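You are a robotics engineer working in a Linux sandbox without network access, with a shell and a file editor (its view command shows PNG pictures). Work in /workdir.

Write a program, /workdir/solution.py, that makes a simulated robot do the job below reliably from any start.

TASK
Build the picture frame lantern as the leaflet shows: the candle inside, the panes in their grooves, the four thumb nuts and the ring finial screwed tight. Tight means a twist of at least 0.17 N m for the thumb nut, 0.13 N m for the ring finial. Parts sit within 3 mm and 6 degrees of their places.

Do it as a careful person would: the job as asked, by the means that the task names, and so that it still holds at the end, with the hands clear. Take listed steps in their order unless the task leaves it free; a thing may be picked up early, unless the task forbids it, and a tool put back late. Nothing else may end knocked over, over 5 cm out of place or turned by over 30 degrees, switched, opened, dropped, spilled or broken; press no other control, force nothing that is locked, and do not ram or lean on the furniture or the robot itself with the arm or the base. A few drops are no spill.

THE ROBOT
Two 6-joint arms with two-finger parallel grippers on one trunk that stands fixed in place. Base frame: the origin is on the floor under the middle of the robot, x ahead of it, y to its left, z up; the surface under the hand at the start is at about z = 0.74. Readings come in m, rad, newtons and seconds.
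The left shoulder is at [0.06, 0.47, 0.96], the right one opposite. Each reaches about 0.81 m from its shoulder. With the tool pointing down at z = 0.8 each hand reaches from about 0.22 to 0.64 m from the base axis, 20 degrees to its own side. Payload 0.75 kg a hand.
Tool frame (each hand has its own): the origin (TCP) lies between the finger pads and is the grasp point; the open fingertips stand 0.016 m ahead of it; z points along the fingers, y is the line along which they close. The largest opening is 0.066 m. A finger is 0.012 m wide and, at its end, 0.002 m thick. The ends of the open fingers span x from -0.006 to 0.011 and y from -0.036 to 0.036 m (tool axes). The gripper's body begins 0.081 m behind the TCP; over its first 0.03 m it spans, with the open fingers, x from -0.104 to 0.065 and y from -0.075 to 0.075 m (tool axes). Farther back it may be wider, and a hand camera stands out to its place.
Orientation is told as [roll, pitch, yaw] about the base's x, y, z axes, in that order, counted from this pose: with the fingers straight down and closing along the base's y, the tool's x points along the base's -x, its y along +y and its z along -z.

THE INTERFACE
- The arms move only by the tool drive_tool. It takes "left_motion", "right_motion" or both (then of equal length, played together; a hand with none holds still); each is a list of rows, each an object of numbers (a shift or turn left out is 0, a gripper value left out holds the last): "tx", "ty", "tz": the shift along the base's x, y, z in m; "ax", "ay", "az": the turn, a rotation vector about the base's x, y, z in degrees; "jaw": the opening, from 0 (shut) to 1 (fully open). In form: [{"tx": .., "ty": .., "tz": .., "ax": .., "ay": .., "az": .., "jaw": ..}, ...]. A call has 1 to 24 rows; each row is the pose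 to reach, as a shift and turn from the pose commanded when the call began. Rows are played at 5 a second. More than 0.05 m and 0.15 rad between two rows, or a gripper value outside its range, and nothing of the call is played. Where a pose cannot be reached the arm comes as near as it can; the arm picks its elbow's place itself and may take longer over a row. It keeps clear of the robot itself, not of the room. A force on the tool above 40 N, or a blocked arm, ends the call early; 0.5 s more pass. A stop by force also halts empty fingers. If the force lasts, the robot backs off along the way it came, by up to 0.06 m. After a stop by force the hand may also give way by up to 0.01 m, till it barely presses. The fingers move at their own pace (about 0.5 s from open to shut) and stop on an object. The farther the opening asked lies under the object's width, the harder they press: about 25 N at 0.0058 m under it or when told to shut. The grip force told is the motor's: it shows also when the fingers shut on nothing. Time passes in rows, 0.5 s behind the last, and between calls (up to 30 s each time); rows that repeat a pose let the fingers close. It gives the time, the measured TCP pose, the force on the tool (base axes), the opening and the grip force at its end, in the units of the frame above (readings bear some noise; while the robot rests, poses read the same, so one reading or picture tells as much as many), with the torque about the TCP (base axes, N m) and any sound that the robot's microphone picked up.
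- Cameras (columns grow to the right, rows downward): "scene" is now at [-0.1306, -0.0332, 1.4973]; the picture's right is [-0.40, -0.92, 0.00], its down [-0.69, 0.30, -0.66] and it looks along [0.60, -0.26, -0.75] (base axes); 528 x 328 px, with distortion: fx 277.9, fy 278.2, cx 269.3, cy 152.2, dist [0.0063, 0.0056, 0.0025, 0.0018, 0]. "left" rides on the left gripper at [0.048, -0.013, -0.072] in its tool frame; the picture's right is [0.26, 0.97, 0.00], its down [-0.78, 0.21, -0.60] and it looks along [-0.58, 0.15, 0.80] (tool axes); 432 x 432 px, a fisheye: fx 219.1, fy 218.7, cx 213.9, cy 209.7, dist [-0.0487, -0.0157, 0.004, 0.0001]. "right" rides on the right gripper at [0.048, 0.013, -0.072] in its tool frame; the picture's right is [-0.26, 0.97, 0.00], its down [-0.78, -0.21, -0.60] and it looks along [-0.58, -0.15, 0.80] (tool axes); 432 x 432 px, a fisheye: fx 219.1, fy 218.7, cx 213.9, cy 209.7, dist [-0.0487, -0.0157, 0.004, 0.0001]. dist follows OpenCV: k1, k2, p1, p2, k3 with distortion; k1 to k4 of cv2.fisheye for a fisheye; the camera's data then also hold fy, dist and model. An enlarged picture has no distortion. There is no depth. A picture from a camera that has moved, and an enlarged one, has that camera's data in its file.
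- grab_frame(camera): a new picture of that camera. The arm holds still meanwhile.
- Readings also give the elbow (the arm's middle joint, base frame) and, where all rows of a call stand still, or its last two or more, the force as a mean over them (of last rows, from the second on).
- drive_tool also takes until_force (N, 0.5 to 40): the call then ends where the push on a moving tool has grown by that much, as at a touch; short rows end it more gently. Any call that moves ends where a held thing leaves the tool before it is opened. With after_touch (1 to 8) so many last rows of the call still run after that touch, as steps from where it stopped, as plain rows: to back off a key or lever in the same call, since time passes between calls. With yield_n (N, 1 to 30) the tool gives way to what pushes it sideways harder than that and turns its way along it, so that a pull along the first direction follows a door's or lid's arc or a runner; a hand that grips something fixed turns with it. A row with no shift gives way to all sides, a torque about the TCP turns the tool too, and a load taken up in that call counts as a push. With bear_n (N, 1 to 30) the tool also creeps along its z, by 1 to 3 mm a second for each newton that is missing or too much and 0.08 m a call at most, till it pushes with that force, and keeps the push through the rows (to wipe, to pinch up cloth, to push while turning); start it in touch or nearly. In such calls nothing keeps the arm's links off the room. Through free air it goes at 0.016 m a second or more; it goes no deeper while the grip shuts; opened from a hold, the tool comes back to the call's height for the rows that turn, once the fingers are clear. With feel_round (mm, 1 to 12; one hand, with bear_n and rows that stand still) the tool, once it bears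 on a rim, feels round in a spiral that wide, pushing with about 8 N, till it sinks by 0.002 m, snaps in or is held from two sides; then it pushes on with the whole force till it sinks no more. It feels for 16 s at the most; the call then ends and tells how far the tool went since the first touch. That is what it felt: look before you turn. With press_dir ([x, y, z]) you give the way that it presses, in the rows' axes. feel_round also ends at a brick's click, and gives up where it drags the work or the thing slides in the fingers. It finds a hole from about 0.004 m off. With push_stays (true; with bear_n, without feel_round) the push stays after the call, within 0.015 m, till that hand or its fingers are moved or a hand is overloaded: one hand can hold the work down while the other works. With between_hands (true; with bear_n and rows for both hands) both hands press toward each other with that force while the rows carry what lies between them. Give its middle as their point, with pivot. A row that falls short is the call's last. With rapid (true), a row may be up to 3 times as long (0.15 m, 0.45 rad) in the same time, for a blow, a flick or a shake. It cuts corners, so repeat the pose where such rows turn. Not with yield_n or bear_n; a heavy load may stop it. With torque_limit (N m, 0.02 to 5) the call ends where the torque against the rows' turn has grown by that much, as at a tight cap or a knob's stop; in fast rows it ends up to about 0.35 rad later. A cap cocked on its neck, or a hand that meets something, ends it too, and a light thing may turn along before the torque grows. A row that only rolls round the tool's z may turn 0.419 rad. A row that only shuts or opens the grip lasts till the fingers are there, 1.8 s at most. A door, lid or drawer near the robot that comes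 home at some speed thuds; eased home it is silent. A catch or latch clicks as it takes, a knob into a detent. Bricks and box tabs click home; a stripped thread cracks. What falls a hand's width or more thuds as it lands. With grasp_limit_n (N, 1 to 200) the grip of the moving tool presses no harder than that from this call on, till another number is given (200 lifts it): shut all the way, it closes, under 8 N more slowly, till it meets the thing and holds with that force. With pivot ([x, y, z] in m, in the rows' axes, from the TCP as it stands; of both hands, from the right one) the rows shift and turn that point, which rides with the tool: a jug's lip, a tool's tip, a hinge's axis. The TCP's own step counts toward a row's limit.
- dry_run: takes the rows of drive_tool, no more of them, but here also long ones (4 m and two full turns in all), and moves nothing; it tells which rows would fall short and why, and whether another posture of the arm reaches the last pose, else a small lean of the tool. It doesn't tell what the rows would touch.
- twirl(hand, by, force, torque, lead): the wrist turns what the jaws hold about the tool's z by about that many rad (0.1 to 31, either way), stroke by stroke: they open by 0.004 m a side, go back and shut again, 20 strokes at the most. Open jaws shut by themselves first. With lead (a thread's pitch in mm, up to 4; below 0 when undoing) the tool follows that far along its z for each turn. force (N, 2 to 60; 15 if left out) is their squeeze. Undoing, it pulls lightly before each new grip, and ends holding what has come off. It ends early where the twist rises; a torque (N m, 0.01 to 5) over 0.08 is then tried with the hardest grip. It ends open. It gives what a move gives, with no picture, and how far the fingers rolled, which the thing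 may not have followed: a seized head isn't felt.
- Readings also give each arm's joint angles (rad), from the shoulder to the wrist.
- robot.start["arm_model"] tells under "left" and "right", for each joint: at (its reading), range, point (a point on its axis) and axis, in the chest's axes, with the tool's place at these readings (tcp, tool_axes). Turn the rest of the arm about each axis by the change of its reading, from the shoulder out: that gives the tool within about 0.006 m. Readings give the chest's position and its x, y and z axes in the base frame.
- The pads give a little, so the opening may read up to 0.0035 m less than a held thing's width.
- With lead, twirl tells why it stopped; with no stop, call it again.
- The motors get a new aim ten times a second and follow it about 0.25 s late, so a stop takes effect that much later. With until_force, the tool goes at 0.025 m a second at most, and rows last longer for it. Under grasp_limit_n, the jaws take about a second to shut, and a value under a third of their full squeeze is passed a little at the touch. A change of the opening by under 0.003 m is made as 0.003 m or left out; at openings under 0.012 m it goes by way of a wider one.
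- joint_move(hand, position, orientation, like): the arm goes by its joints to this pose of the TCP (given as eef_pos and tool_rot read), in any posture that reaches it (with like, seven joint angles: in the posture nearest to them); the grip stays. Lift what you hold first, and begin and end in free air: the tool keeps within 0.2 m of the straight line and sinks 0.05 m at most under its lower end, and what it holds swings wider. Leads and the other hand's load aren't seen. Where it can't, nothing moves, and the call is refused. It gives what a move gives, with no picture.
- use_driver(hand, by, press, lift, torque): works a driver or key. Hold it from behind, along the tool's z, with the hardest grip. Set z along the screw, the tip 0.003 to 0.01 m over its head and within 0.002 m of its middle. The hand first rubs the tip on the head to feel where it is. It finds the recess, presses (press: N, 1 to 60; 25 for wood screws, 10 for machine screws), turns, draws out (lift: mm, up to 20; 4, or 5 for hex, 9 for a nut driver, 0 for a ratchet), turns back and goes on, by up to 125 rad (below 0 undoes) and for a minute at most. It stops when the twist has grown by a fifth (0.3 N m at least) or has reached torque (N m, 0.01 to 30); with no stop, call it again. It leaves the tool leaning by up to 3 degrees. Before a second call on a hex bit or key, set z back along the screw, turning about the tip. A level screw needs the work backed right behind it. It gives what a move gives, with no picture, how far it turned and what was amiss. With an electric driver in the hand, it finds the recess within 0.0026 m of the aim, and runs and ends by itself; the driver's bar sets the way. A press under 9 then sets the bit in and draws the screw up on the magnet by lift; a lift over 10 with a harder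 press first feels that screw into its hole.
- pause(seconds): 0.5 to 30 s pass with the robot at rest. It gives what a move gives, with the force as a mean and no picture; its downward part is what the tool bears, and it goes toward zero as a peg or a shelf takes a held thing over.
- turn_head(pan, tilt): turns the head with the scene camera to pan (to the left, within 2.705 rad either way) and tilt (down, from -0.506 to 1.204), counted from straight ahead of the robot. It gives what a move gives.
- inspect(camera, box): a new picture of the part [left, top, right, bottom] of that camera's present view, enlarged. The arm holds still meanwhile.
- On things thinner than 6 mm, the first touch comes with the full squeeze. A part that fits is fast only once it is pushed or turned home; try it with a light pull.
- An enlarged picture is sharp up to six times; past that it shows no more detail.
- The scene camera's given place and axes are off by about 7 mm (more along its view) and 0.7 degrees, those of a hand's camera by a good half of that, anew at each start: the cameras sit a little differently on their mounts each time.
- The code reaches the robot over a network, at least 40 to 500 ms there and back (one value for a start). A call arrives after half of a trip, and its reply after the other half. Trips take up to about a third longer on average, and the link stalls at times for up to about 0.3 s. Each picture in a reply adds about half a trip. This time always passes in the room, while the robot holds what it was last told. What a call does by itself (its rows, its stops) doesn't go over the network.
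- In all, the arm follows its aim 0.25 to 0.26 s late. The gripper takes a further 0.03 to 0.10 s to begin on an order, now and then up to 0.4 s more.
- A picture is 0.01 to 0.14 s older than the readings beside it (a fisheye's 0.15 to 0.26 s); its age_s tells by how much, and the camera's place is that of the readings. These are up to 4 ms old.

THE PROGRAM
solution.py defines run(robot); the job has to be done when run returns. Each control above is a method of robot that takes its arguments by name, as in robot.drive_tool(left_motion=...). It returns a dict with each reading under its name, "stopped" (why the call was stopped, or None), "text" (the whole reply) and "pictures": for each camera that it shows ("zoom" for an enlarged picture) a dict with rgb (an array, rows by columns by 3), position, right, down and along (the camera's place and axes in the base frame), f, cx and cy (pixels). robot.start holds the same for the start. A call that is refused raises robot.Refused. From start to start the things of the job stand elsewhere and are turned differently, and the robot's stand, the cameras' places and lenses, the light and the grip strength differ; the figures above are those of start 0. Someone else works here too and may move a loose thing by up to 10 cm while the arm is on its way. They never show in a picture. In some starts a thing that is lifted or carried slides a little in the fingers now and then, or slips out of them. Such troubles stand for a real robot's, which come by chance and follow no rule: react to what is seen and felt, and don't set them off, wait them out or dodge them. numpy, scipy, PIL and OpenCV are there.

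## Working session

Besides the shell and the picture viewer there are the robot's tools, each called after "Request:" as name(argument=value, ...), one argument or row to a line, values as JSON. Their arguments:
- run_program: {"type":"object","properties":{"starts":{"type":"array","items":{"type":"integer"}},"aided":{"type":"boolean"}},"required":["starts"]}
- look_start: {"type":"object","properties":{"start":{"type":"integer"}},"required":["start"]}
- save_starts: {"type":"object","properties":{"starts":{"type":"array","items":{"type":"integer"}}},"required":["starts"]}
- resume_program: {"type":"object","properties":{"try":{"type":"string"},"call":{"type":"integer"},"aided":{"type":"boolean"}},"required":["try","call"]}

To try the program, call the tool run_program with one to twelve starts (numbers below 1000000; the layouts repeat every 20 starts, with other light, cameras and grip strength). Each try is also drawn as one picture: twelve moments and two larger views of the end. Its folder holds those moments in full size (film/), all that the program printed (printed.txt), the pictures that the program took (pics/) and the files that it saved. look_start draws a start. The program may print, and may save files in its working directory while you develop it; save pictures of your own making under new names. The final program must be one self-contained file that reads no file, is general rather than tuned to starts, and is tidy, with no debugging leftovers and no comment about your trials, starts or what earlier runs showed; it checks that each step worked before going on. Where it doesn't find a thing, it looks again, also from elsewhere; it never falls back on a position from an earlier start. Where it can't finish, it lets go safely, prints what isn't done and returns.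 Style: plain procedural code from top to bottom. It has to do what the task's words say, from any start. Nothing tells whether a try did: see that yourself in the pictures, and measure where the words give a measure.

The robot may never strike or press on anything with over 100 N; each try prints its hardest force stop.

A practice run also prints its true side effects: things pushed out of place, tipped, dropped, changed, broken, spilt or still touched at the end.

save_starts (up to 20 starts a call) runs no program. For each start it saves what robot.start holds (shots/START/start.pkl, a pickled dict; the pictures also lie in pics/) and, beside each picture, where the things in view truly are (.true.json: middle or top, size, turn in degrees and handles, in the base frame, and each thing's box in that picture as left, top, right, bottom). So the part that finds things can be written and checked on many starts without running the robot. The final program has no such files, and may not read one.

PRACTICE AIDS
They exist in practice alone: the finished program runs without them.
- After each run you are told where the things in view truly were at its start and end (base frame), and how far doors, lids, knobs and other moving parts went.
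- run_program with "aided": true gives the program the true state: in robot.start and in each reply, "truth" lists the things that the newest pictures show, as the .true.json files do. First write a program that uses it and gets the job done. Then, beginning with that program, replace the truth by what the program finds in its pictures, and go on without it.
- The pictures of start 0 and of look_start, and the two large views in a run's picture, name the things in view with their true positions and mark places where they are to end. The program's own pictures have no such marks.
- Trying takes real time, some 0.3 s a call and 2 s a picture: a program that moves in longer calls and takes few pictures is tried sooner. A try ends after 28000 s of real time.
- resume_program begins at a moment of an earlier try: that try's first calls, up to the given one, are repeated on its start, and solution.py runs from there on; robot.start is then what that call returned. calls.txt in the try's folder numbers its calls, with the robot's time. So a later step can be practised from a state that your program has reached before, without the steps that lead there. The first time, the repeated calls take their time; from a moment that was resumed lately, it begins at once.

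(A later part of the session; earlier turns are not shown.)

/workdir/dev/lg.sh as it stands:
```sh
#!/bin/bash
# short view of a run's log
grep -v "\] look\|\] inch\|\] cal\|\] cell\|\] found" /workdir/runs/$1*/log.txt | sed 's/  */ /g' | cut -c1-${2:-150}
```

Request:
run_program(
  starts=[60,61,62,63,64,65,66,67],
)

```text
start 60: the program ran to its end; ended at 1709 s after 1040 calls; force stops 0; side effects: none; picture: runs/040_start60/film.png
truly, at the start (base frame, m): candle cup middle [0.353, 0.108, 0.759], turned -90.0 degrees; beaded ring middle [0.383, 0.008, 0.761], turned -90.0 degrees; unlit candle middle [0.353, 0.188, 0.776], turned -90.0 degrees; grooved post middle [0.368, -0.297, 0.804], turned -90.0 degrees; framed pane middle [0.488, -0.316, 0.8], turned 0.0 degrees; grooved post middle [0.368, -0.357, 0.804], turned -90.0 degrees; framed pane middle [0.488, -0.371, 0.8], turned 0.0 degrees; grooved post middle [0.368, -0.417, 0.804], turned -90.0 degrees; framed pane middle [0.488, -0.426, 0.8], turned 0.0 degrees; grooved post middle [0.368, -0.477, 0.804], turned -90.0 degrees; framed pane middle [0.488, -0.481, 0.8], turned 0.0 degrees; lantern crown plate middle [0.478, 0.158, 0.762], turned -90.0 degrees; lantern roof middle [0.498, 0.008, 0.781], turned -90.0 degrees; round hood middle [0.288, 0.008, 0.752], turned -90.0 degrees; thumb nut middle [0.283, -0.297, 0.754], turned -90.0 degrees; thumb nut middle [0.283, -0.357, 0.754], turned -90.0 degrees
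truly, at the end (base frame, m): candle cup middle [0.436, -0.165, 0.771], turned -92.0 degrees; beaded ring middle [0.437, -0.165, 0.769], turned -103.0 degrees; unlit candle middle [0.436, -0.166, 0.792], turned -92.0 degrees; grooved post middle [0.488, -0.117, 0.816], turned -92.0 degrees; framed pane middle [0.485, -0.167, 0.818], turned -92.0 degrees; grooved post middle [0.484, -0.217, 0.816], turned -92.0 degrees; grooved post middle [0.388, -0.113, 0.816], turned -92.0 degrees; framed pane middle [0.434, -0.215, 0.818], turned -2.0 degrees; grooved post middle [0.384, -0.214, 0.816], turned -93.0 degrees; framed pane middle [0.386, -0.164, 0.818], turned -92.0 degrees; lantern crown plate middle [0.436, -0.165, 0.878], turned -92.0 degrees; lantern roof middle [0.436, -0.165, 0.91], turned -93.0 degrees; round hood middle [0.437, -0.166, 0.93], turned -91.0 degrees; thumb nut middle [0.487, -0.117, 0.89], turned 93.0 degrees; thumb nut middle [0.484, -0.217, 0.89], turned 85.0 degrees; thumb nut middle [0.387, -0.113, 0.89], turned 101.0 degrees
The lantern is built.

start 61: the program ran to its end; ended at 1520 s after 1022 calls; force stops 0; side effects: none; picture: runs/040_start61/film.png
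truly, at the start (base frame, m): candle cup middle [0.353, 0.108, 0.759], turned -90.0 degrees; beaded ring middle [0.383, 0.008, 0.761], turned -90.0 degrees; unlit candle middle [0.353, 0.188, 0.776], turned -90.0 degrees; grooved post middle [0.368, -0.297, 0.804], turned -90.0 degrees; framed pane middle [0.488, -0.316, 0.8], turned 0.0 degrees; grooved post middle [0.368, -0.357, 0.804], turned -90.0 degrees; framed pane middle [0.488, -0.371, 0.8], turned 0.0 degrees; grooved post middle [0.368, -0.417, 0.804], turned -90.0 degrees; framed pane middle [0.488, -0.426, 0.8], turned 0.0 degrees; grooved post middle [0.368, -0.477, 0.804], turned -90.0 degrees; framed pane middle [0.488, -0.481, 0.8], turned 0.0 degrees; lantern crown plate middle [0.478, 0.158, 0.762], turned -90.0 degrees; lantern roof middle [0.498, 0.008, 0.781], turned -90.0 degrees; round hood middle [0.288, 0.008, 0.752], turned -90.0 degrees; thumb nut middle [0.283, -0.297, 0.754], turned -90.0 degrees; thumb nut middle [0.283, -0.357, 0.754], turned -90.0 degrees
truly, at the end (base frame, m): candle cup middle [0.438, -0.151, 0.771], turned -83.0 degrees; beaded ring middle [0.439, -0.15, 0.769], turned -94.0 degrees; unlit candle middle [0.438, -0.151, 0.792], turned -83.0 degrees; grooved post middle [0.481, -0.096, 0.816], turned -83.0 degrees; framed pane middle [0.487, -0.146, 0.818], turned 96.0 degrees; grooved post middle [0.493, -0.195, 0.816], turned -84.0 degrees; framed pane middle [0.431, -0.102, 0.818], turned 6.0 degrees; grooved post middle [0.382, -0.108, 0.816], turned -83.0 degrees; framed pane middle [0.443, -0.2, 0.818], turned 7.0 degrees; grooved post middle [0.394, -0.206, 0.816], turned -83.0 degrees; framed pane middle [0.388, -0.157, 0.818], turned -83.0 degrees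; lantern crown plate middle [0.438, -0.151, 0.878], turned -83.0 degrees; lantern roof middle [0.498, 0.008, 0.781], turned -90.0 degrees; round hood middle [0.288, 0.008, 0.752], turned -90.0 degrees; thumb nut middle [0.481, -0.096, 0.89], turned 103.0 degrees; thumb nut middle [0.283, -0.357, 0.754], turned -90.0 degrees
Trying again: the thumb nut is not in the hand
Trying again: the thumb nut is off its thread
Trying again: the thumb nut is not in the hand
Trying again: the thumb nut is not in the hand
Trying again: the thumb nut is off its thread
Trying again: the thumb nut is off its thread
Trying again: the thumb nut is off its thread
Stopped, as the thumb nut could not be put in its place. Not done: thumb nut, thumb nut, thumb nut, thumb nut, roof, hood, ring finial

start 62: the program ran to its end; ended at 1701 s after 1076 calls; force stops 0; side effects: none; picture: runs/040_start62/film.png
truly, at the start (base frame, m): candle cup middle [0.353, 0.108, 0.759], turned -90.0 degrees; beaded ring middle [0.383, 0.008, 0.761], turned -90.0 degrees; unlit candle middle [0.353, 0.188, 0.776], turned -90.0 degrees; grooved post middle [0.368, -0.297, 0.804], turned -90.0 degrees; framed pane middle [0.488, -0.316, 0.8], turned 0.0 degrees; grooved post middle [0.368, -0.357, 0.804], turned -90.0 degrees; framed pane middle [0.488, -0.371, 0.8], turned 0.0 degrees; grooved post middle [0.368, -0.417, 0.804], turned -90.0 degrees; framed pane middle [0.488, -0.426, 0.8], turned 0.0 degrees; grooved post middle [0.368, -0.477, 0.804], turned -90.0 degrees; framed pane middle [0.488, -0.481, 0.8], turned 0.0 degrees; lantern crown plate middle [0.478, 0.158, 0.762], turned -90.0 degrees; lantern roof middle [0.498, 0.008, 0.781], turned -90.0 degrees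; round hood middle [0.288, 0.008, 0.752], turned -90.0 degrees; thumb nut middle [0.283, -0.297, 0.754], turned -90.0 degrees; thumb nut middle [0.283, -0.357, 0.754], turned -90.0 degrees
truly, at the end (base frame, m): candle cup middle [0.431, -0.17, 0.771], turned -94.0 degrees; beaded ring middle [0.43, -0.169, 0.769], turned -128.0 degrees; unlit candle middle [0.431, -0.17, 0.792], turned -93.0 degrees; grooved post middle [0.484, -0.124, 0.816], turned -92.0 degrees; framed pane middle [0.481, -0.173, 0.818], turned -94.0 degrees; grooved post middle [0.477, -0.223, 0.816], turned -95.0 degrees; framed pane middle [0.434, -0.121, 0.818], turned -5.0 degrees; grooved post middle [0.385, -0.116, 0.816], turned -94.0 degrees; framed pane middle [0.427, -0.219, 0.818], turned -5.0 degrees; grooved post middle [0.377, -0.216, 0.816], turned -94.0 degrees; framed pane middle [0.381, -0.166, 0.818], turned -94.0 degrees; lantern crown plate middle [0.43, -0.169, 0.878], turned -94.0 degrees; lantern roof middle [0.43, -0.169, 0.91], turned -96.0 degrees; round hood middle [0.43, -0.169, 0.93], turned -95.0 degrees; thumb nut middle [0.484, -0.124, 0.89], turned 90.0 degrees; thumb nut middle [0.477, -0.224, 0.89], turned 88.0 degrees
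The lantern is built.

start 63: the program ran to its end; ended at 2388 s after 1499 calls; force stops 0; side effects: none; picture: runs/040_start63/film.png
truly, at the start (base frame, m): candle cup middle [0.353, 0.108, 0.759], turned -90.0 degrees; beaded ring middle [0.383, 0.008, 0.761], turned -90.0 degrees; unlit candle middle [0.353, 0.188, 0.776], turned -90.0 degrees; grooved post middle [0.368, -0.297, 0.804], turned -90.0 degrees; framed pane middle [0.488, -0.316, 0.8], turned 0.0 degrees; grooved post middle [0.368, -0.357, 0.804], turned -90.0 degrees; framed pane middle [0.488, -0.371, 0.8], turned 0.0 degrees; grooved post middle [0.368, -0.417, 0.804], turned -90.0 degrees; framed pane middle [0.488, -0.426, 0.8], turned 0.0 degrees; grooved post middle [0.368, -0.477, 0.804], turned -90.0 degrees; framed pane middle [0.488, -0.481, 0.8], turned 0.0 degrees; lantern crown plate middle [0.478, 0.158, 0.762], turned -90.0 degrees; lantern roof middle [0.498, 0.008, 0.781], turned -90.0 degrees; round hood middle [0.288, 0.008, 0.752], turned -90.0 degrees; thumb nut middle [0.283, -0.297, 0.754], turned -90.0 degrees; thumb nut middle [0.283, -0.357, 0.754], turned -90.0 degrees
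truly, at the end (base frame, m): candle cup middle [0.429, -0.169, 0.771], turned -102.0 degrees; beaded ring middle [0.428, -0.17, 0.769], turned -132.0 degrees; unlit candle middle [0.429, -0.169, 0.792], turned -98.0 degrees; grooved post middle [0.486, -0.128, 0.816], turned -99.0 degrees; framed pane middle [0.478, -0.177, 0.818], turned -99.0 degrees; grooved post middle [0.47, -0.226, 0.816], turned -98.0 degrees; framed pane middle [0.436, -0.12, 0.818], turned -9.0 degrees; grooved post middle [0.387, -0.112, 0.816], turned -97.0 degrees; framed pane middle [0.421, -0.218, 0.818], turned -9.0 degrees; grooved post middle [0.371, -0.21, 0.816], turned -99.0 degrees; framed pane middle [0.38, -0.161, 0.818], turned -99.0 degrees; lantern crown plate middle [0.428, -0.168, 0.878], turned -99.0 degrees; lantern roof middle [0.428, -0.168, 0.91], turned -100.0 degrees; round hood middle [0.429, -0.168, 0.93], turned -98.0 degrees; thumb nut middle [0.486, -0.128, 0.89], turned 93.0 degrees; thumb nut middle [0.47, -0.226, 0.89], turned 82.0 degrees
Trying again: the candle cup is not where it was
Trying again: the thumb nut is off its thread
Trying again: the thumb nut is off its thread
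Trying again: the thumb nut is off its thread
Trying again: the thumb nut is off its thread
The lantern is built.

start 64: the program ran to its end; ended at 1995 s after 1227 calls; force stops 0; side effects: none; picture: runs/040_start64/film.png
truly, at the start (base frame, m): candle cup middle [0.353, 0.108, 0.759], turned -90.0 degrees; beaded ring middle [0.383, 0.008, 0.761], turned -90.0 degrees; unlit candle middle [0.353, 0.188, 0.776], turned -90.0 degrees; grooved post middle [0.368, -0.297, 0.804], turned -90.0 degrees; framed pane middle [0.488, -0.316, 0.8], turned 0.0 degrees; grooved post middle [0.368, -0.357, 0.804], turned -90.0 degrees; framed pane middle [0.488, -0.371, 0.8], turned 0.0 degrees; grooved post middle [0.368, -0.417, 0.804], turned -90.0 degrees; framed pane middle [0.488, -0.426, 0.8], turned 0.0 degrees; grooved post middle [0.368, -0.477, 0.804], turned -90.0 degrees; framed pane middle [0.488, -0.481, 0.8], turned 0.0 degrees; lantern crown plate middle [0.478, 0.158, 0.762], turned -90.0 degrees; lantern roof middle [0.498, 0.008, 0.781], turned -90.0 degrees; round hood middle [0.288, 0.008, 0.752], turned -90.0 degrees; thumb nut middle [0.283, -0.297, 0.754], turned -90.0 degrees; thumb nut middle [0.283, -0.357, 0.754], turned -90.0 degrees
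truly, at the end (base frame, m): candle cup middle [0.438, -0.167, 0.771], turned -90.0 degrees; beaded ring middle [0.437, -0.166, 0.769], turned -102.0 degrees; unlit candle middle [0.437, -0.167, 0.792], turned -90.0 degrees; grooved post middle [0.489, -0.118, 0.816], turned -91.0 degrees; framed pane middle [0.488, -0.168, 0.818], turned 89.0 degrees; grooved post middle [0.487, -0.218, 0.816], turned -91.0 degrees; framed pane middle [0.44, -0.116, 0.818], turned -1.0 degrees; grooved post middle [0.389, -0.116, 0.816], turned -1.0 degrees; framed pane middle [0.437, -0.216, 0.818], turned -1.0 degrees; grooved post middle [0.387, -0.215, 0.816], turned -90.0 degrees; framed pane middle [0.388, -0.165, 0.818], turned -91.0 degrees; lantern crown plate middle [0.438, -0.167, 0.878], turned -91.0 degrees; lantern roof middle [0.438, -0.167, 0.91], turned -92.0 degrees; round hood middle [0.438, -0.166, 0.93], turned -92.0 degrees; thumb nut middle [0.489, -0.118, 0.89], turned 97.0 degrees; thumb nut middle [0.487, -0.218, 0.89], turned 87.0 degrees
Trying again: the post is not in the hand
Trying again: the crown plate is not seated
The lantern is built.

start 65: the program ran to its end; ended at 1957 s after 1146 calls; force stops 0; side effects: none; picture: runs/040_start65/film.png
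truly, at the start (base frame, m): candle cup middle [0.353, 0.108, 0.759], turned -90.0 degrees; beaded ring middle [0.383, 0.008, 0.761], turned -90.0 degrees; unlit candle middle [0.353, 0.188, 0.776], turned -90.0 degrees; grooved post middle [0.368, -0.297, 0.804], turned -90.0 degrees; framed pane middle [0.488, -0.316, 0.8], turned 0.0 degrees; grooved post middle [0.368, -0.357, 0.804], turned -90.0 degrees; framed pane middle [0.488, -0.371, 0.8], turned 0.0 degrees; grooved post middle [0.368, -0.417, 0.804], turned -90.0 degrees; framed pane middle [0.488, -0.426, 0.8], turned 0.0 degrees; grooved post middle [0.368, -0.477, 0.804], turned -90.0 degrees; framed pane middle [0.488, -0.481, 0.8], turned 0.0 degrees; lantern crown plate middle [0.478, 0.158, 0.762], turned -90.0 degrees; lantern roof middle [0.498, 0.008, 0.781], turned -90.0 degrees; round hood middle [0.288, 0.008, 0.752], turned -90.0 degrees; thumb nut middle [0.283, -0.297, 0.754], turned -90.0 degrees; thumb nut middle [0.283, -0.357, 0.754], turned -90.0 degrees
truly, at the end (base frame, m): candle cup middle [0.432, -0.166, 0.771], turned -92.0 degrees; beaded ring middle [0.433, -0.165, 0.769], turned -103.0 degrees; unlit candle middle [0.432, -0.165, 0.792], turned -91.0 degrees; grooved post middle [0.484, -0.117, 0.816], turned -92.0 degrees; framed pane middle [0.483, -0.167, 0.818], turned 88.0 degrees; grooved post middle [0.481, -0.217, 0.816], turned -91.0 degrees; grooved post middle [0.384, -0.114, 0.816], turned -92.0 degrees; framed pane middle [0.431, -0.216, 0.818], turned -1.0 degrees; grooved post middle [0.381, -0.214, 0.816], turned -91.0 degrees; framed pane middle [0.383, -0.164, 0.818], turned -91.0 degrees; lantern crown plate middle [0.433, -0.165, 0.878],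 turned -91.0 degrees; lantern roof middle [0.433, -0.165, 0.91], turned -93.0 degrees; round hood middle [0.433, -0.165, 0.93], turned -93.0 degrees; thumb nut middle [0.484, -0.117, 0.89], turned 94.0 degrees; thumb nut middle [0.481, -0.217, 0.89], turned 84.0 degrees; thumb nut middle [0.384, -0.114, 0.89], turned 102.0 degrees
The lantern is built.

start 66: the program ran to its end; ended at 1236 s after 605 calls; force stops 0; side effects: none; picture: runs/040_start66/film.png
truly, at the start (base frame, m): candle cup middle [0.353, 0.108, 0.759], turned -90.0 degrees; beaded ring middle [0.383, 0.008, 0.761], turned -90.0 degrees; unlit candle middle [0.353, 0.188, 0.776], turned -90.0 degrees; grooved post middle [0.368, -0.297, 0.804], turned -90.0 degrees; framed pane middle [0.488, -0.316, 0.8], turned 0.0 degrees; grooved post middle [0.368, -0.357, 0.804], turned -90.0 degrees; framed pane middle [0.488, -0.371, 0.8], turned 0.0 degrees; grooved post middle [0.368, -0.417, 0.804], turned -90.0 degrees; framed pane middle [0.488, -0.426, 0.8], turned 0.0 degrees; grooved post middle [0.368, -0.477, 0.804], turned -90.0 degrees; framed pane middle [0.488, -0.481, 0.8], turned 0.0 degrees; lantern crown plate middle [0.478, 0.158, 0.762], turned -90.0 degrees; lantern roof middle [0.498, 0.008, 0.781], turned -90.0 degrees; round hood middle [0.288, 0.008, 0.752], turned -90.0 degrees; thumb nut middle [0.283, -0.297, 0.754], turned -90.0 degrees; thumb nut middle [0.283, -0.357, 0.754], turned -90.0 degrees
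truly, at the end (base frame, m): candle cup middle [0.434, -0.164, 0.771], turned -68.0 degrees; beaded ring middle [0.435, -0.163, 0.769], turned -123.0 degrees; unlit candle middle [0.353, 0.188, 0.776], turned -90.0 degrees; grooved post middle [0.368, -0.297, 0.804], turned -90.0 degrees; framed pane middle [0.488, -0.316, 0.8], turned 0.0 degrees; grooved post middle [0.368, -0.357, 0.804], turned -90.0 degrees; framed pane middle [0.488, -0.371, 0.8], turned 0.0 degrees; grooved post middle [0.368, -0.417, 0.804], turned -90.0 degrees; framed pane middle [0.488, -0.426, 0.8], turned 0.0 degrees; grooved post middle [0.368, -0.477, 0.804], turned -90.0 degrees; framed pane middle [0.488, -0.481, 0.8], turned 0.0 degrees; lantern crown plate middle [0.478, 0.158, 0.762], turned -90.0 degrees; lantern roof middle [0.498, 0.008, 0.781], turned -90.0 degrees; round hood middle [0.288, 0.008, 0.752], turned -90.0 degrees; thumb nut middle [0.283, -0.297, 0.754], turned -90.0 degrees; thumb nut middle [0.283, -0.357, 0.754], turned -90.0 degrees
Trying again: the candle cup is not where it was
Trying again: the beaded ring is not seated
Trying again: the beaded ring is not in sight
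Trying again: the beaded ring is not in sight
Trying again: the beaded ring is not in sight
Trying again: the beaded ring is not in sight
Trying again: the beaded ring is not in sight
Trying again: the beaded ring is not in sight
Stopped, as the beaded ring could not be put in its place. Not done: beaded ring, candle, post, post, post, post, pane, pane, pane, pane, crown plate, thumb nut, thumb nut, thumb nut, thumb nut, roof, hood, ring finial

start 67: the program ran to its end; ended at 1555 s after 1068 calls; force stops 0; side effects: none; picture: runs/040_start67/film.png
truly, at the start (base frame, m): candle cup middle [0.353, 0.108, 0.759], turned -90.0 degrees; beaded ring middle [0.383, 0.008, 0.761], turned -90.0 degrees; unlit candle middle [0.353, 0.188, 0.776], turned -90.0 degrees; grooved post middle [0.368, -0.297, 0.804], turned -90.0 degrees; framed pane middle [0.488, -0.316, 0.8], turned 0.0 degrees; grooved post middle [0.368, -0.357, 0.804], turned -90.0 degrees; framed pane middle [0.488, -0.371, 0.8], turned 0.0 degrees; grooved post middle [0.368, -0.417, 0.804], turned -90.0 degrees; framed pane middle [0.488, -0.426, 0.8], turned 0.0 degrees; grooved post middle [0.368, -0.477, 0.804], turned -90.0 degrees; framed pane middle [0.488, -0.481, 0.8], turned 0.0 degrees; lantern crown plate middle [0.478, 0.158, 0.762], turned -90.0 degrees; lantern roof middle [0.498, 0.008, 0.781], turned -90.0 degrees; round hood middle [0.288, 0.008, 0.752], turned -90.0 degrees; thumb nut middle [0.283, -0.297, 0.754], turned -90.0 degrees; thumb nut middle [0.283, -0.357, 0.754], turned -90.0 degrees
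truly, at the end (base frame, m): candle cup middle [0.422, -0.171, 0.771], turned -92.0 degrees; beaded ring middle [0.422, -0.17, 0.769], turned -149.0 degrees; unlit candle middle [0.422, -0.171, 0.792], turned -86.0 degrees; grooved post middle [0.474, -0.123, 0.816], turned -93.0 degrees; framed pane middle [0.472, -0.174, 0.818], turned 88.0 degrees; grooved post middle [0.47, -0.223, 0.816], turned -94.0 degrees; framed pane middle [0.424, -0.12, 0.818], turned -3.0 degrees; grooved post middle [0.374, -0.119, 0.816], turned -92.0 degrees; framed pane middle [0.42, -0.22, 0.818], turned -3.0 degrees; grooved post middle [0.37, -0.219, 0.816], turned -93.0 degrees; framed pane middle [0.373, -0.168, 0.818], turned -93.0 degrees; lantern crown plate middle [0.423, -0.171, 0.878], turned -93.0 degrees; lantern roof middle [0.423, -0.171, 0.91], turned -94.0 degrees; round hood middle [0.423, -0.17, 0.93], turned -95.0 degrees; thumb nut middle [0.474, -0.123, 0.89], turned 94.0 degrees; thumb nut middle [0.47, -0.223, 0.89], turned 84.0 degrees
The lantern is built.
```

```bash
cd /workdir; bash dev/lg.sh 040_start66 170 | grep -v "HUNT\|check" | awk -F'[][ ]' '$2>=165 && $2<=300' | tail -42; bash dev/lg.sh 040_start66 170 | grep HUNT | sed -n '2,8p'; echo; bash dev/lg.sh 040_start64 170 | grep -B22 -A12 "crown plate is not seated" | grep -v check
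```

```text
[171 305s] settle 0 [-2.9 0.56 -0.7 -4.58 0.08 3.2 ] [ 0.23 -1.41 -1.34 0.2 2.42 -0.64]
[172 306s] settle 1 [ 0.02 1.43 -0.78 0.43 -2.73 -3.46] [ 1.61 1.04 -4.33 -1.5 1.96 3.84]
[173 308s] settle 2 [ 0.27 0.53 0.78 2.84 -0.1 -0.15] [ 1.29 0.16 -4.56 -0.62 1.49 3.08]
[174 310s] closed candle cup 34.8 32.9
[176 310s] fit candle cup [0.74] [-0.44 -0.92 -0.11 -3.17 -1.99 0. ]
[176 310s] grip [-0.08 0.05 -1.01 -0.25 -2.02 0.8 ]
[176 310s] carry candle cup [ 73.18 73.87 103.84 171.84 171.9 171.91 171.91 107.08]
[180 315s] in hand candle cup [0.71 0.63] 139 [ 0.18 -0.02 -0.09 -0.62 -3.85 1.46]
[182 315s] seat [0.84 0.78] [ 0.15 -0.18 -0.02 -0.03 0.01 -0.49]
[183 318s] settle 0 [-0.51 -0.87 -0.7 -4.05 3.26 1.06] [ 1.16 0.86 -3.09 -1.4 0.75 2.75]
[184 320s] settle 1 [ 1.79 0.93 -0. 2.12 0.41 0.33] [ 0.1 3.79 -8.85 -0.05 2.9 0.78]
[185 321s] settle 2 [ 0.54 0.82 0. 4.39 -3.7 1.44] [ 0.17 3.23 -7.8 0.7 -0.99 -0.44]
[186 324s] dip [ 1.36 0.77 -6.18 3.74 -1.42 -0.97] [-1.3 -1.8 7.9]
[189 324s] in hand candle cup [0.8 0. ] 95 [-0.08 -0.05 0.18 -1.82 -1.39 2.45]
[189 324s] PLACED candle cup [ 1.08 0.58 -0.16 1.23 -2.32 1.44]
[193 326s] fit candle cup [0.78 0. ] [ 0.73 0.64 -0.07 -1.32 1.89 0. ]
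[193 326s] SEATED candle cup 0.78 [ 0.73 0.64 -0.07 -1.32 1.89 0. ]
[194 329s] PLAN beaded ring right 1.18 [0. 0. 6.5] [ 0.43 -0.16 0.75] yaw 34.15 0.34 lean 4.97 5.0 tilt 0.04 0.0 open 66.0
[198 334s] fit beaded ring [0.13 0.69] [-1.03 0.08 0.8 0.47 -2.7 -1.64]
[198 334s] fit beaded ring [0.56 0.45] [ 0.3 0.05 -0.05 0.56 -1.31 0.41]
[199 336s] settle 0 [ 0.46 -0.91 -2.39 -5.18 1.7 1.04] [-0.46 4.32 -8.08 -0.09 3.04 -1.5 ]
[200 338s] settle 1 [ 1.58 1.15 1.58 4.74 -4.69 2.44] [ -0.95 3.99 -10.63 -0.85 1.88 -3.14]
[201 340s] settle 2 [-0.87 1.92 0.94 0.08 -3.29 0.59] [ 1.54 5.02 -14.67 -2.8 3.81 -0.36]
[202 342s] settle 3 [ 0.1 0.38 2.4 6.38 -0.93 -5.93] [ 1.16 0.51 -10.59 -1.32 0.81 2.42]
[203 344s] closed beaded ring 57.4 32.9
[205 344s] fit beaded ring [0.58] [ 0.32 -0.2 0. 1.82 -4.54 -1.6 ]
[205 344s] grip [-0.57 0.07 -2.29 -3.67 -8.83 4.99]
[205 344s] carry beaded ring [ 39.21 87.93 133.92 171.87 171.89 171.89 120.53]
[209 349s] in hand beaded ring [0.56 0.51] 169 [ 0.03 -0.02 -0.09 -1.19 -2.49 -0.72]
[211 349s] seat [0.79 0.78] [ 0.03 0. -0.02 -0.01 0.03 -0.23]
[212 352s] settle 0 [-1.54 -0.34 -2.01 -0.02 -0.5 -0.47] [ 2.21 0.14 -2.22 -1.89 -3.33 4.33]
[213 354s] settle 1 [ 0.72 -0.9 -0.76 -1.42 5.47 5.58] [-0.03 2.5 -5.09 0.56 -0.14 -3.56]
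[214 356s] dip [-0.89 -1.31 -7.5 -2.28 3.51 2.03] [-0.4 -1. 1.5]
[215 357s] lower -3.0 [ 0.04 0.07 1.56 -0.74 0.65 2.35] [-3.8 -3.7 11.2]
[216 362s] wiggle 4.0 [-0.2 -0.4 8. ]
[217 364s] lower -3.0 [ 2.88 2.19 1.42 4.77 -7.8 5.29] [ 1.5 0.7 11.8]
[220 364s] in hand beaded ring [0.56 0.46] 99 [-0.15 -0.05 0.15 0.49 -4.59 -0.51]
[220 364s] PLACED beaded ring [ 2.73 2.13 1.57 5.25 -12.39 4.79]
[224 366s] fit beaded ring [0.2 0.41] [ 0.52 1.01 2.4 1.86 2.66 -16.18]
[224 366s] SEATED beaded ring 0.26 [ 0.52 1.01 2.4 1.86 2.66 -16.18]
[224 366s] TROUBLE the beaded ring is not seated
[287 503s] TROUBLE the beaded ring is not in sight
[251 402s] HUNT beaded ring [ 431.9 -159.84 764.26] 0.35 0.37 0.3 [ 433.8 -158.35 752.14] [ 0. -0.01 1. ]
[260 427s] HUNT beaded ring [ 401.61 -241.84 764.26] 0.32 0.4 0.28 [ 432.65 -158.59 754.87] [-0.1 -0.01 0.99]
[269 456s] HUNT beaded ring [400.19 -42.46 764.26] 0.33 0.41 0.3 [ 433.06 -157.24 763.6 ] [ 0.05 0.05 -1. ]
[278 478s] HUNT beaded ring [ 403.04 -441.21 764.26] 0.26 0.24 0.18 [ 488.99 -435.77 754.93] [-0. 1. 0.]
[287 503s] HUNT beaded ring [398.76 156.91 764.26] 0.22 0.33 0.18 [495.37 152.46 753.93] [-0.78 0.41 -0.48]
[313 540s] HUNT beaded ring [ 431.9 -159.84 764.26] 0.35 0.39 0.31 [ 433.49 -158.6 762.03] [ 0.02 0.02 -1. ]
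[322 565s] HUNT beaded ring [ 401.61 -241.84 764.26] 0.32 0.38 0.28 [ 433.38 -158.33 752.47] [-0.01 -0.01 1. ]

[584 921s] in hand crown plate [0.84 0.78] 258 [-0.02 0.2 0.14 -3.31 -4.27 0.47]
[589 936s] PLAN crown plate right 4.69 [ 0. 49. 6.5] [ 0.43 -0.16 0.87] yaw 1.07 2.2 lean 10.0 10.02 tilt 0.0 0.05 open 46.0
[594 945s] fit crown plate [0.86 0.85] [ 0.15 -0.06 -0.22 2.34 -3.51 1.06]
[596 950s] settle 0 [ 0.93 -2.11 -4.64 -8.55 0.48 -2.08] [-0.15 -2.7 1.6 -1.67 -2.39 2.09]
[597 952s] settle 1 [-0.18 0.7 0.08 1.5 0.38 -0.75] [ 0.1 -1.47 -1.1 -1.11 -1.61 2.52]
[598 953s] closed crown plate 28.9 33.1
[600 953s] fit crown plate [0.89] [-0.29 -0.81 0. 1.67 1.76 0.25]
[600 953s] grip [-0.02 -0.15 0.11 -4.42 2.57 0.49]
[600 953s] carry crown plate [ 38.07 39.6 39.49 39.4 68.9 127.37 171.31 171.36 171.66 171.77 171.82 171.77]
[605 961s] in hand crown plate [0.8 0.71] 288 [ -0.17 -0.01 -5.53 -18.12 10.62 1.83]
[607 961s] in hand crown plate [0.79 0.71] 288 [-0.01 -0.13 0.08 0.35 1.1 -0.03]
[609 961s] seat [0.57 0.62] [-0.73 -0.14 -0. -0.05 -0.06 -1.92]
[610 967s] settle 0 [1.07 0.8 0.88 3.27 0.02 1.98] [-0.91 -0.32 -4.46 1.2 1.57 -0.69]
[611 969s] settle 1 [-0.52 0.24 0.38 1.42 0.3 2.73] [-0.83 -1.2 -3.78 2.39 1.2 -2.71]
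[612 971s] dip [-0.81 0.16 -5.55 3.77 5.2 4.96] [1. 0.1 1.6]
[613 973s] lower -3.0 [-0.01 0.36 1.93 0.74 -4.66 5.25] [-3.7 -2.5 7.4]
[614 978s] wiggle 4.0 [-2.5 -1.2 3.4]
[615 980s] lower -3.0 [ 1.01 0.78 1.91 1.45 -7.33 4.32] [-2.7 -2.3 7.8]
[618 980s] in hand crown plate [0.74 0.71] 239 [ 0.38 0.09 0.53 4.38 -29.23 -1.86]
[618 980s] PLACED crown plate [ 1.1 0.96 2.32 5.96 -35.89 2.72]
[622 984s] fit crown plate [0.77 0.7 ] [ 0.83 1.06 2.45 1.47 -35.71 0.51]
[622 984s] SEATED crown plate 0.73 [ 0.83 1.06 2.45 1.47 -35.71 0.51]
[622 984s] TROUBLE the crown plate is not seated
```

```bash
cd /workdir; bash dev/lg.sh 040_start61 130 | sed -n '/PLAN thumb nut/,$p' | grep -v "\] check\|\] fit\|settle" | sed 's/\["right joints[^"]*",//' | head -120
```

```text
[527 756s] PLAN thumb nut right 1.79 [0. 0. 7.5] [ 0.49 -0.12 0.87] yaw 0.02 0.17 lean 0.12 0.01 tilt 0.12 0.01 open 38.0
[536 770s] closed thumb nut 20.7 24.8
[538 770s] grip [ 0.5 0.1 -0.26 -1.08 -0.32 1.82]
[538 770s] carry thumb nut [ 38.16 68.57 78.97 141.36 171.76 171.76 171.76 171.76 171.76 171.76 171.76 171.76 171.77 171.78 171.78
[544 782s] in hand thumb nut [0.59 0.96] 48 [-0.12 -0.04 -0.03 -1.04 3.24 -0.2 ]
[546 782s] seat [0.56 0.61] [ 0.04 0.33 -0.01 -0.21 0.14 0.95]
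[548 788s] dip [ 0.88 0.93 0.72 0.89 -5.26 1.1 ] [1.8 0.9 5.9]
[549 790s] dip [ 0.98 0.12 -0.1 -0.7 -3.26 0.44] [2.7 0.7 9. ]
[553 791s] in hand thumb nut [0.62 0.23] 42 [-0.01 0.01 0.01 -0.82 2.66 -0.11]
[555 791s] seat [0.55 0.61] [ 0.04 0.01 -0.01 -0.2 0.15 -0.73]
[560 802s] dip [ 0.59 -0.34 -3.14 -3.54 0.31 -0.84] [2.5 0.8 8.8]
[562 807s] roll 5.5 True 2.89 [ 0.04 -0.07 0.05] [-1.3 -1.6 0.4] 21.2 6.5
[564 811s] roll -5.49 True -2.59 [ 0.03 0.05 -0.03] [3.1 1.1 1.5] 36.4 0.0
[565 811s] HEIGHT [ 0.81 0.08 4.91 0.39 0.1 798.83]
[569 820s] roll 5.49 True 2.88 [ 0.06 -0.07 0.05] [-0.4 -0.8 0.5] 21.2 6.7
[571 824s] roll -5.49 True -2.59 [ 0.01 0.03 -0.02] [ 5. 3.8 -0.3] 36.4 0.0
[572 824s] HEIGHT [ 1.15 -0.91 4.35 0.34 0.26 1608.51]
[578 837s] roll 5.5 True 2.9 [-0.02 -0.11 0.05] [-2.4 -2.3 -4.4] 21.2 6.7
[580 842s] roll -5.5 True -2.59 [ 0. 0.04 -0.06] [ 1.5 1.3 -0.9] 36.4 0.0
[581 842s] HEIGHT [ 2.57 -2.28 3.77 0.25 0.43 2398.49]
[586 852s] roll 5.49 True 2.89 [-0.06 -0.03 0.02] [-1.4 -2.4 0.1] 21.2 6.6
[588 857s] roll -5.49 True -2.59 [-0.04 0.05 -0.03] [-1.4 -0.9 0.2] 36.4 0.0
[589 857s] HEIGHT [ 3.49 -2.2 2.71 -0.07 -0.59 -3069.56]
[593 865s] roll 5.49 True 2.89 [ 0.02 -0.1 0.02] [-2.7 -3.2 0.3] 21.4 6.6
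[595 870s] roll -5.49 True -2.59 [-0.01 0.02 -0.06] [-1. -0.3 -0.9] 36.4 0.0
[596 870s] HEIGHT [ 3.57 -2.82 2. 0.14 -0.46 -2259.86]
[602 882s] roll 5.49 True 2.89 [0. 0.02 0.06] [ 0.4 -0.1 -0.1] 21.4 6.7
[604 887s] roll -5.5 True -2.59 [ 0.02 0.04 -0.08] [-0.2 0.3 0.3] 35.5 0.0
[605 887s] HEIGHT [ 4.49 -2.94 1.05 0.27 -0.33 -1455.57]
[610 895s] roll 0.5 True -2.1 [ 0.04 -0.17 0.08] [-3.6 -4. -3.4] 21.1 25.2
[611 897s] roll 0.5 True -1.6 [-0.1 0.06 0.09] [-0.4 -2. -0.8] 21.1 25.2
[612 898s] roll 0.5 True -1.1 [-0.11 0.05 0.13] [-1. -1.3 0.1] 21.1 25.2
[613 900s] roll 0.5 True -0.6 [-0.02 0. 0.07] [2.3 1.6 1.9] 21.1 24.8
[614 901s] roll 0.5 True -0.1 [-0.11 0.06 0.03] [4.5 3.1 3.9] 21.1 25.0
[615 902s] roll 0.5 True 0.4 [ 0.07 -0.15 0.08] [-3.3 -3.7 -4.3] 21.1 24.8
[616 904s] roll 0.5 True 0.9 [-0.01 -0.08 0.09] [-0.1 -0.6 0.4] 20.9 25.6
[617 905s] roll 0.5 True 1.4 [ 0.05 -0.13 0.05] [-4.7 -4.3 -4.7] 21.1 25.1
[618 906s] roll 0.5 True 1.9 [-0.02 0.15 0.06] [ 2.5 1. -0.5] 20.9 25.2
[619 908s] roll 0.5 True 2.4 [ 0.03 -0.21 0.18] [-2.9 -3.7 -3. ] 21.1 24.7
[620 909s] roll 0.08 True 2.47 [-0.03 0.06 0.18] [5.3 4.3 4.2] 21.1 24.8
[621 910s] roll 0.08 True 2.55 [ 0.01 -0.05 0.12] [ 1. -0.5 -1.2] 21.1 25.3
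[622 910s] roll 0.08 True 2.64 [ 0.03 -0.05 0.13] [-2.3 -3.1 -3.5] 21.1 24.5
[623 911s] roll 0.08 True 2.71 [ 0. -0.15 0.13] [ 0.8 -0.4 -2.3] 20.9 25.0
[623 911s] TWIST 0.05 [0.08 0.08 0.08 0.13 0.13] 0.32
[625 916s] roll -5.32 True -2.59 [ 0.02 0.02 -0.07] [2.4 2. 0.8] 35.8 0.1
[626 916s] HEIGHT [ 4.41 -3.79 0.33 0.36 -0.15 -483.57]
[628 918s] roll 0.08 True -2.52 [ 0.02 -0.03 0.08] [0.9 0.3 0.4] 20.5 25.1
[629 919s] roll 0.08 True -2.44 [ 0.06 -0.01 0.2 ] [-1.7 -2.2 0.1] 20.7 25.6
[630 920s] roll 0.08 True -2.36 [-0.03 0.07 0.19] [5.9 3.7 3.6] 20.9 24.3
[631 920s] roll 0.08 True -2.28 [ 0.13 -0.05 0.23] [-4.7 -4.9 -1. ] 20.9 24.8
[632 921s] roll 0.08 True -2.2 [-0.06 0.02 0.19] [5.6 4.2 2.6] 21.1 24.9
[633 922s] roll 0.08 True -2.12 [ 0.05 -0.09 0.13] [-1.9 -1.3 -0.3] 20.9 24.8
[634 923s] roll 0.08 True -2.03 [ 0.06 -0.05 0.15] [-2.6 -3.1 -0.1] 20.9 25.0
[635 924s] roll 0.08 True -1.96 [0.01 0.06 0.19] [ 1.3 -0.8 0.1] 20.7 24.4
[636 925s] roll 0.08 True -1.88 [-0.08 0.11 0.15] [ 1.5 -1.2 0.1] 20.7 24.7
[637 925s] roll 0.08 True -1.8 [ 0.11 -0.17 0.18] [-4. -3.8 -0.2] 20.7 24.5
[638 926s] roll 0.08 True -1.72 [-0.06 0.07 0.14] [4. 2.7 3.5] 20.7 25.3
[639 928s] roll 0.5 True -1.22 [ 0.09 -0.17 0.11] [-4. -3. -0.2] 20.9 25.2
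[639 928s] TWIST 0.06 [0.14 0.14 0.14 0.15 0.18] 1.38
[641 930s] roll -1.39 True -2.59 [ 0.01 -0.05 -0.02] [-1.5 -0.8 -1. ] 35.8 0.0
[642 930s] HEIGHT [ 8.41 -9.34 0.25 0.21 -0.4 -1860.24]
[646 936s] roll 0.08 True -2.53 [0. 0.06 0.2 ] [1.8 1.4 0.6] 20.7 25.5
[647 937s] roll 0.08 True -2.45 [0.09 0.02 0.13] [ 1.4 0.7 -0.5] 20.5 24.4
[648 937s] roll 0.08 True -2.37 [-0.03 0.09 0.17] [6.2 3.8 2.8] 20.7 24.9
[649 938s] roll 0.08 True -2.3 [-0.03 0.03 0.27] [ 5.3 1.1 -0.4] 20.7 24.8
[650 939s] roll 0.08 True -2.22 [-0.07 0.04 0.2 ] [7.4 3.5 2.4] 20.7 25.4
[651 940s] roll 0.08 True -2.13 [ 0.01 -0.02 0.1 ] [5.3 1.1 0. ] 20.7 25.2
[652 940s] roll 0.08 True -2.05 [-0.05 0.07 0.14] [7.1 3.2 2.2] 20.3 25.0
[653 941s] roll 0.08 True -1.98 [-0.02 -0.11 0.21] [ 3.5 -0.7 0.6] 20.3 25.3
[654 942s] roll 0.08 True -1.89 [-0.08 0.08 0.11] [ 5.9 2.5 -0.1] 20.0 25.2
[655 944s] REPLY drive_tool  'stopped in row 4 (right hand): t
[655 944s] TROUBLE the thumb nut is not in the hand
[681 979s] HUNT thumb nut [ 507.61 -134.3 768.65] 0.61 0.45 0.58 [ 499.03 -121.52 874.36] [-0.01 -0. 1. ]
[692 1002s] CONFIRM thumb nut [(np.float64(79.85616278138829), np.float64(0.9999307600798876)), (np.float64(50.41060328707671), np
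[702 1020s] roll -3.27 True -2.59 [ 0.04 0.02 -0.03] [0.8 1.1 0.4] 36.4 0.0
[703 1020s] HEIGHT [-0.45 -0.38 0.78 -0. 0. 1.01]
[708 1029s] roll 0.5 True -2.1 [ 0.07 -0.18 0.1 ] [2. 0.8 0. ] 20.5 24.9
[709 1030s] roll 0.5 True -1.61 [-0.07 -0.1 0.04] [8.9 1. 0.9] 17.6 21.3
[709 1030s] TWIST 0.04 [0. 0. 0. 0.06] 0
[711 1033s] roll -1.0 True -2.6 [ 0. -0.06 -0.1 ] [ 0.5 2.6 -1.8] 36.5 1.8
[712 1033s] TROUBLE the thumb nut is off its thread
[739 1072s] HUNT thumb nut [ 504.38 -128.98 768.65] 0.64 0.5 0.64 [ 492.96 -113.47 874.56] [-0.01 0. 1. ]
[750 1095s] CONFIRM thumb nut [(np.float64(73.80630072428619), np.float64(0.9999694146680496)), (np.float64(49.89536821986865), np
[761 1115s] roll -3.29 True -2.59 [ 0. 0. -0.04] [1.8 1.9 1.1] 36.4 0.0
[762 1115s] HEIGHT [-0.52 -0.43 0.78 -0. -0. 4.39]
[766 1122s] roll 0.5 True -2.1 [-0.08 0.07 0.12] [6.7 2.9 0.9] 20.3 24.9
[767 1124s] REPLY drive_tool  'stopped in row 4 (right hand): 
[767 1124s] TROUBLE the thumb nut is not in the hand
[793 1160s] HUNT thumb nut [ 501.48 -122.3 768.65] 0.64 0.46 0.61 [ 490.9 -107.67 874.52] [-0.01 0. 1. ]
[804 1183s] CONFIRM thumb nut [(np.float64(70.19001661234472), np.float64(0.9999504059764722)), (np.float64(54.08010876467793), np
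[814 1202s] roll -3.3 True -2.6 [ 0.03 -0.04 -0.02] [-3.8 -2.4 -1. ] 36.4 0.2
[815 1202s] HEIGHT [-1.4 -0.86 0.76 0. 0. 3.63]
[819 1208s] roll 0.5 True -2.11 [-0.05 -0.02 0.17] [ 0. -2.1 0.3] 20.5 24.9
[820 1209s] roll 0.08 True -2.03 [-0.1 0.09 0.21] [6.8 2.9 4.8] 20.5 24.7
[821 1210s] roll 0.08 True -1.95 [-0.01 -0.08 0.04] [ 0.8 -0.5 0.3] 20.0 24.9
[821 1210s] TWIST 0.04 [0. 0. 0. 0.13 0.17] 0.16
[823 1212s] roll -0.65 True -2.59 [ 0.04 0.04 -0.03] [-3.3 -2.7 -0.8] 35.8 0.1
[824 1212s] HEIGHT [ -0.95 -0.47 0.57 0. -0. -655.08]
[828 1218s] roll 0.08 True -2.51 [0. 0.03 0.14] [-2.6 -2.4 0.1] 20.5 25.2
[829 1219s] roll 0.08 True -2.44 [ 0.06 -0.04 0.2 ] [ 0.7 -0.3 0.3] 20.5 24.4
[830 1220s] roll 0.08 True -2.35 [-0.07 0.07 0.24] [2. 2.2 2.7] 20.9 25.0
[831 1220s] roll 0.08 True -2.28 [ 0.09 -0.09 0.22] [-3.5 -4.4 -0.2] 20.9 24.8
[832 1221s] roll 0.08 True -2.19 [ 0.08 -0.1 0.13] [-2.4 -3.5 -0.2] 20.5 24.8
[833 1222s] roll 0.08 True -2.12 [ 0.07 -0.08 0.14] [-5. -5.4 -0.4] 20.3 24.7
[834 1223s] roll 0.08 True -2.04 [-0.01 0. 0.21] [ 2.5 -0.8 0.7] 20.3 24.9
[835 1224s] roll 0.08 True -1.95 [ 0.03 -0.05 0.11] [ 0.5 -1.4 -0.1] 20.0 24.8
[836 1226s] REPLY drive_tool  'stopped in row 4 (right hand): 
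[836 1226s] TROUBLE the thumb nut is not in the hand
[862 1261s] HUNT thumb nut [ 501.37 -117.69 768.65] 0.62 0.38 0.54 [ 490.94 -106.91 874.41] [-0.01 0. 1. ]
[873 1284s] CONFIRM thumb nut [(np.float64(85.48119518927402), np.float64(0.9999571807687313)), (np.float64(58.76788867466297), np
[883 1302s] roll -3.3 True -2.58 [ 0.02 -0.02 -0.03] [-5.5 -4.3 -0.8] 36.2 0.1
[884 1302s] HEIGHT [-0.65 -0.68 1. -0. 0. 1.34]
[888 1309s] roll 0.5 True -2.1 [ 0.09 -0.09 0.2 ] [-0.3 -1.5 -0.8] 20.3 25.2
[889 1310s] roll 0.08 True -2.03 [ 0.03 -0.07 0.2 ] [ 1.5 -2. 0.3] 20.3 24.8
[890 1310s] roll 0.08 True -1.94 [ 0.07 -0.07 0.05] [0.5 0.3 0.1] 19.6 25.2
[890 1310s] TWIST 0.03 [0. 0. 0.02 0.17 0.17] 0.16
[892 1313s] roll -0.66 True -2.59 [ 0.01 0.04 -0.04] [3.7 3.5 1.5] 35.6 0.0
[893 1313s] TROUBLE the thumb nut is off its thread
[920 1352s] HUNT thumb nut [ 495.51 -109.45 768.65] 0.62 0.52 0.64 [ 488.45 -104.48 874.48] [-0.01 -0. 1. ]
[931 1375s] CONFIRM thumb nut [(np.float64(74.7546837296141), np.float64(0.9999308319335216)), (np.float64(54.6984504131654), np.f
```

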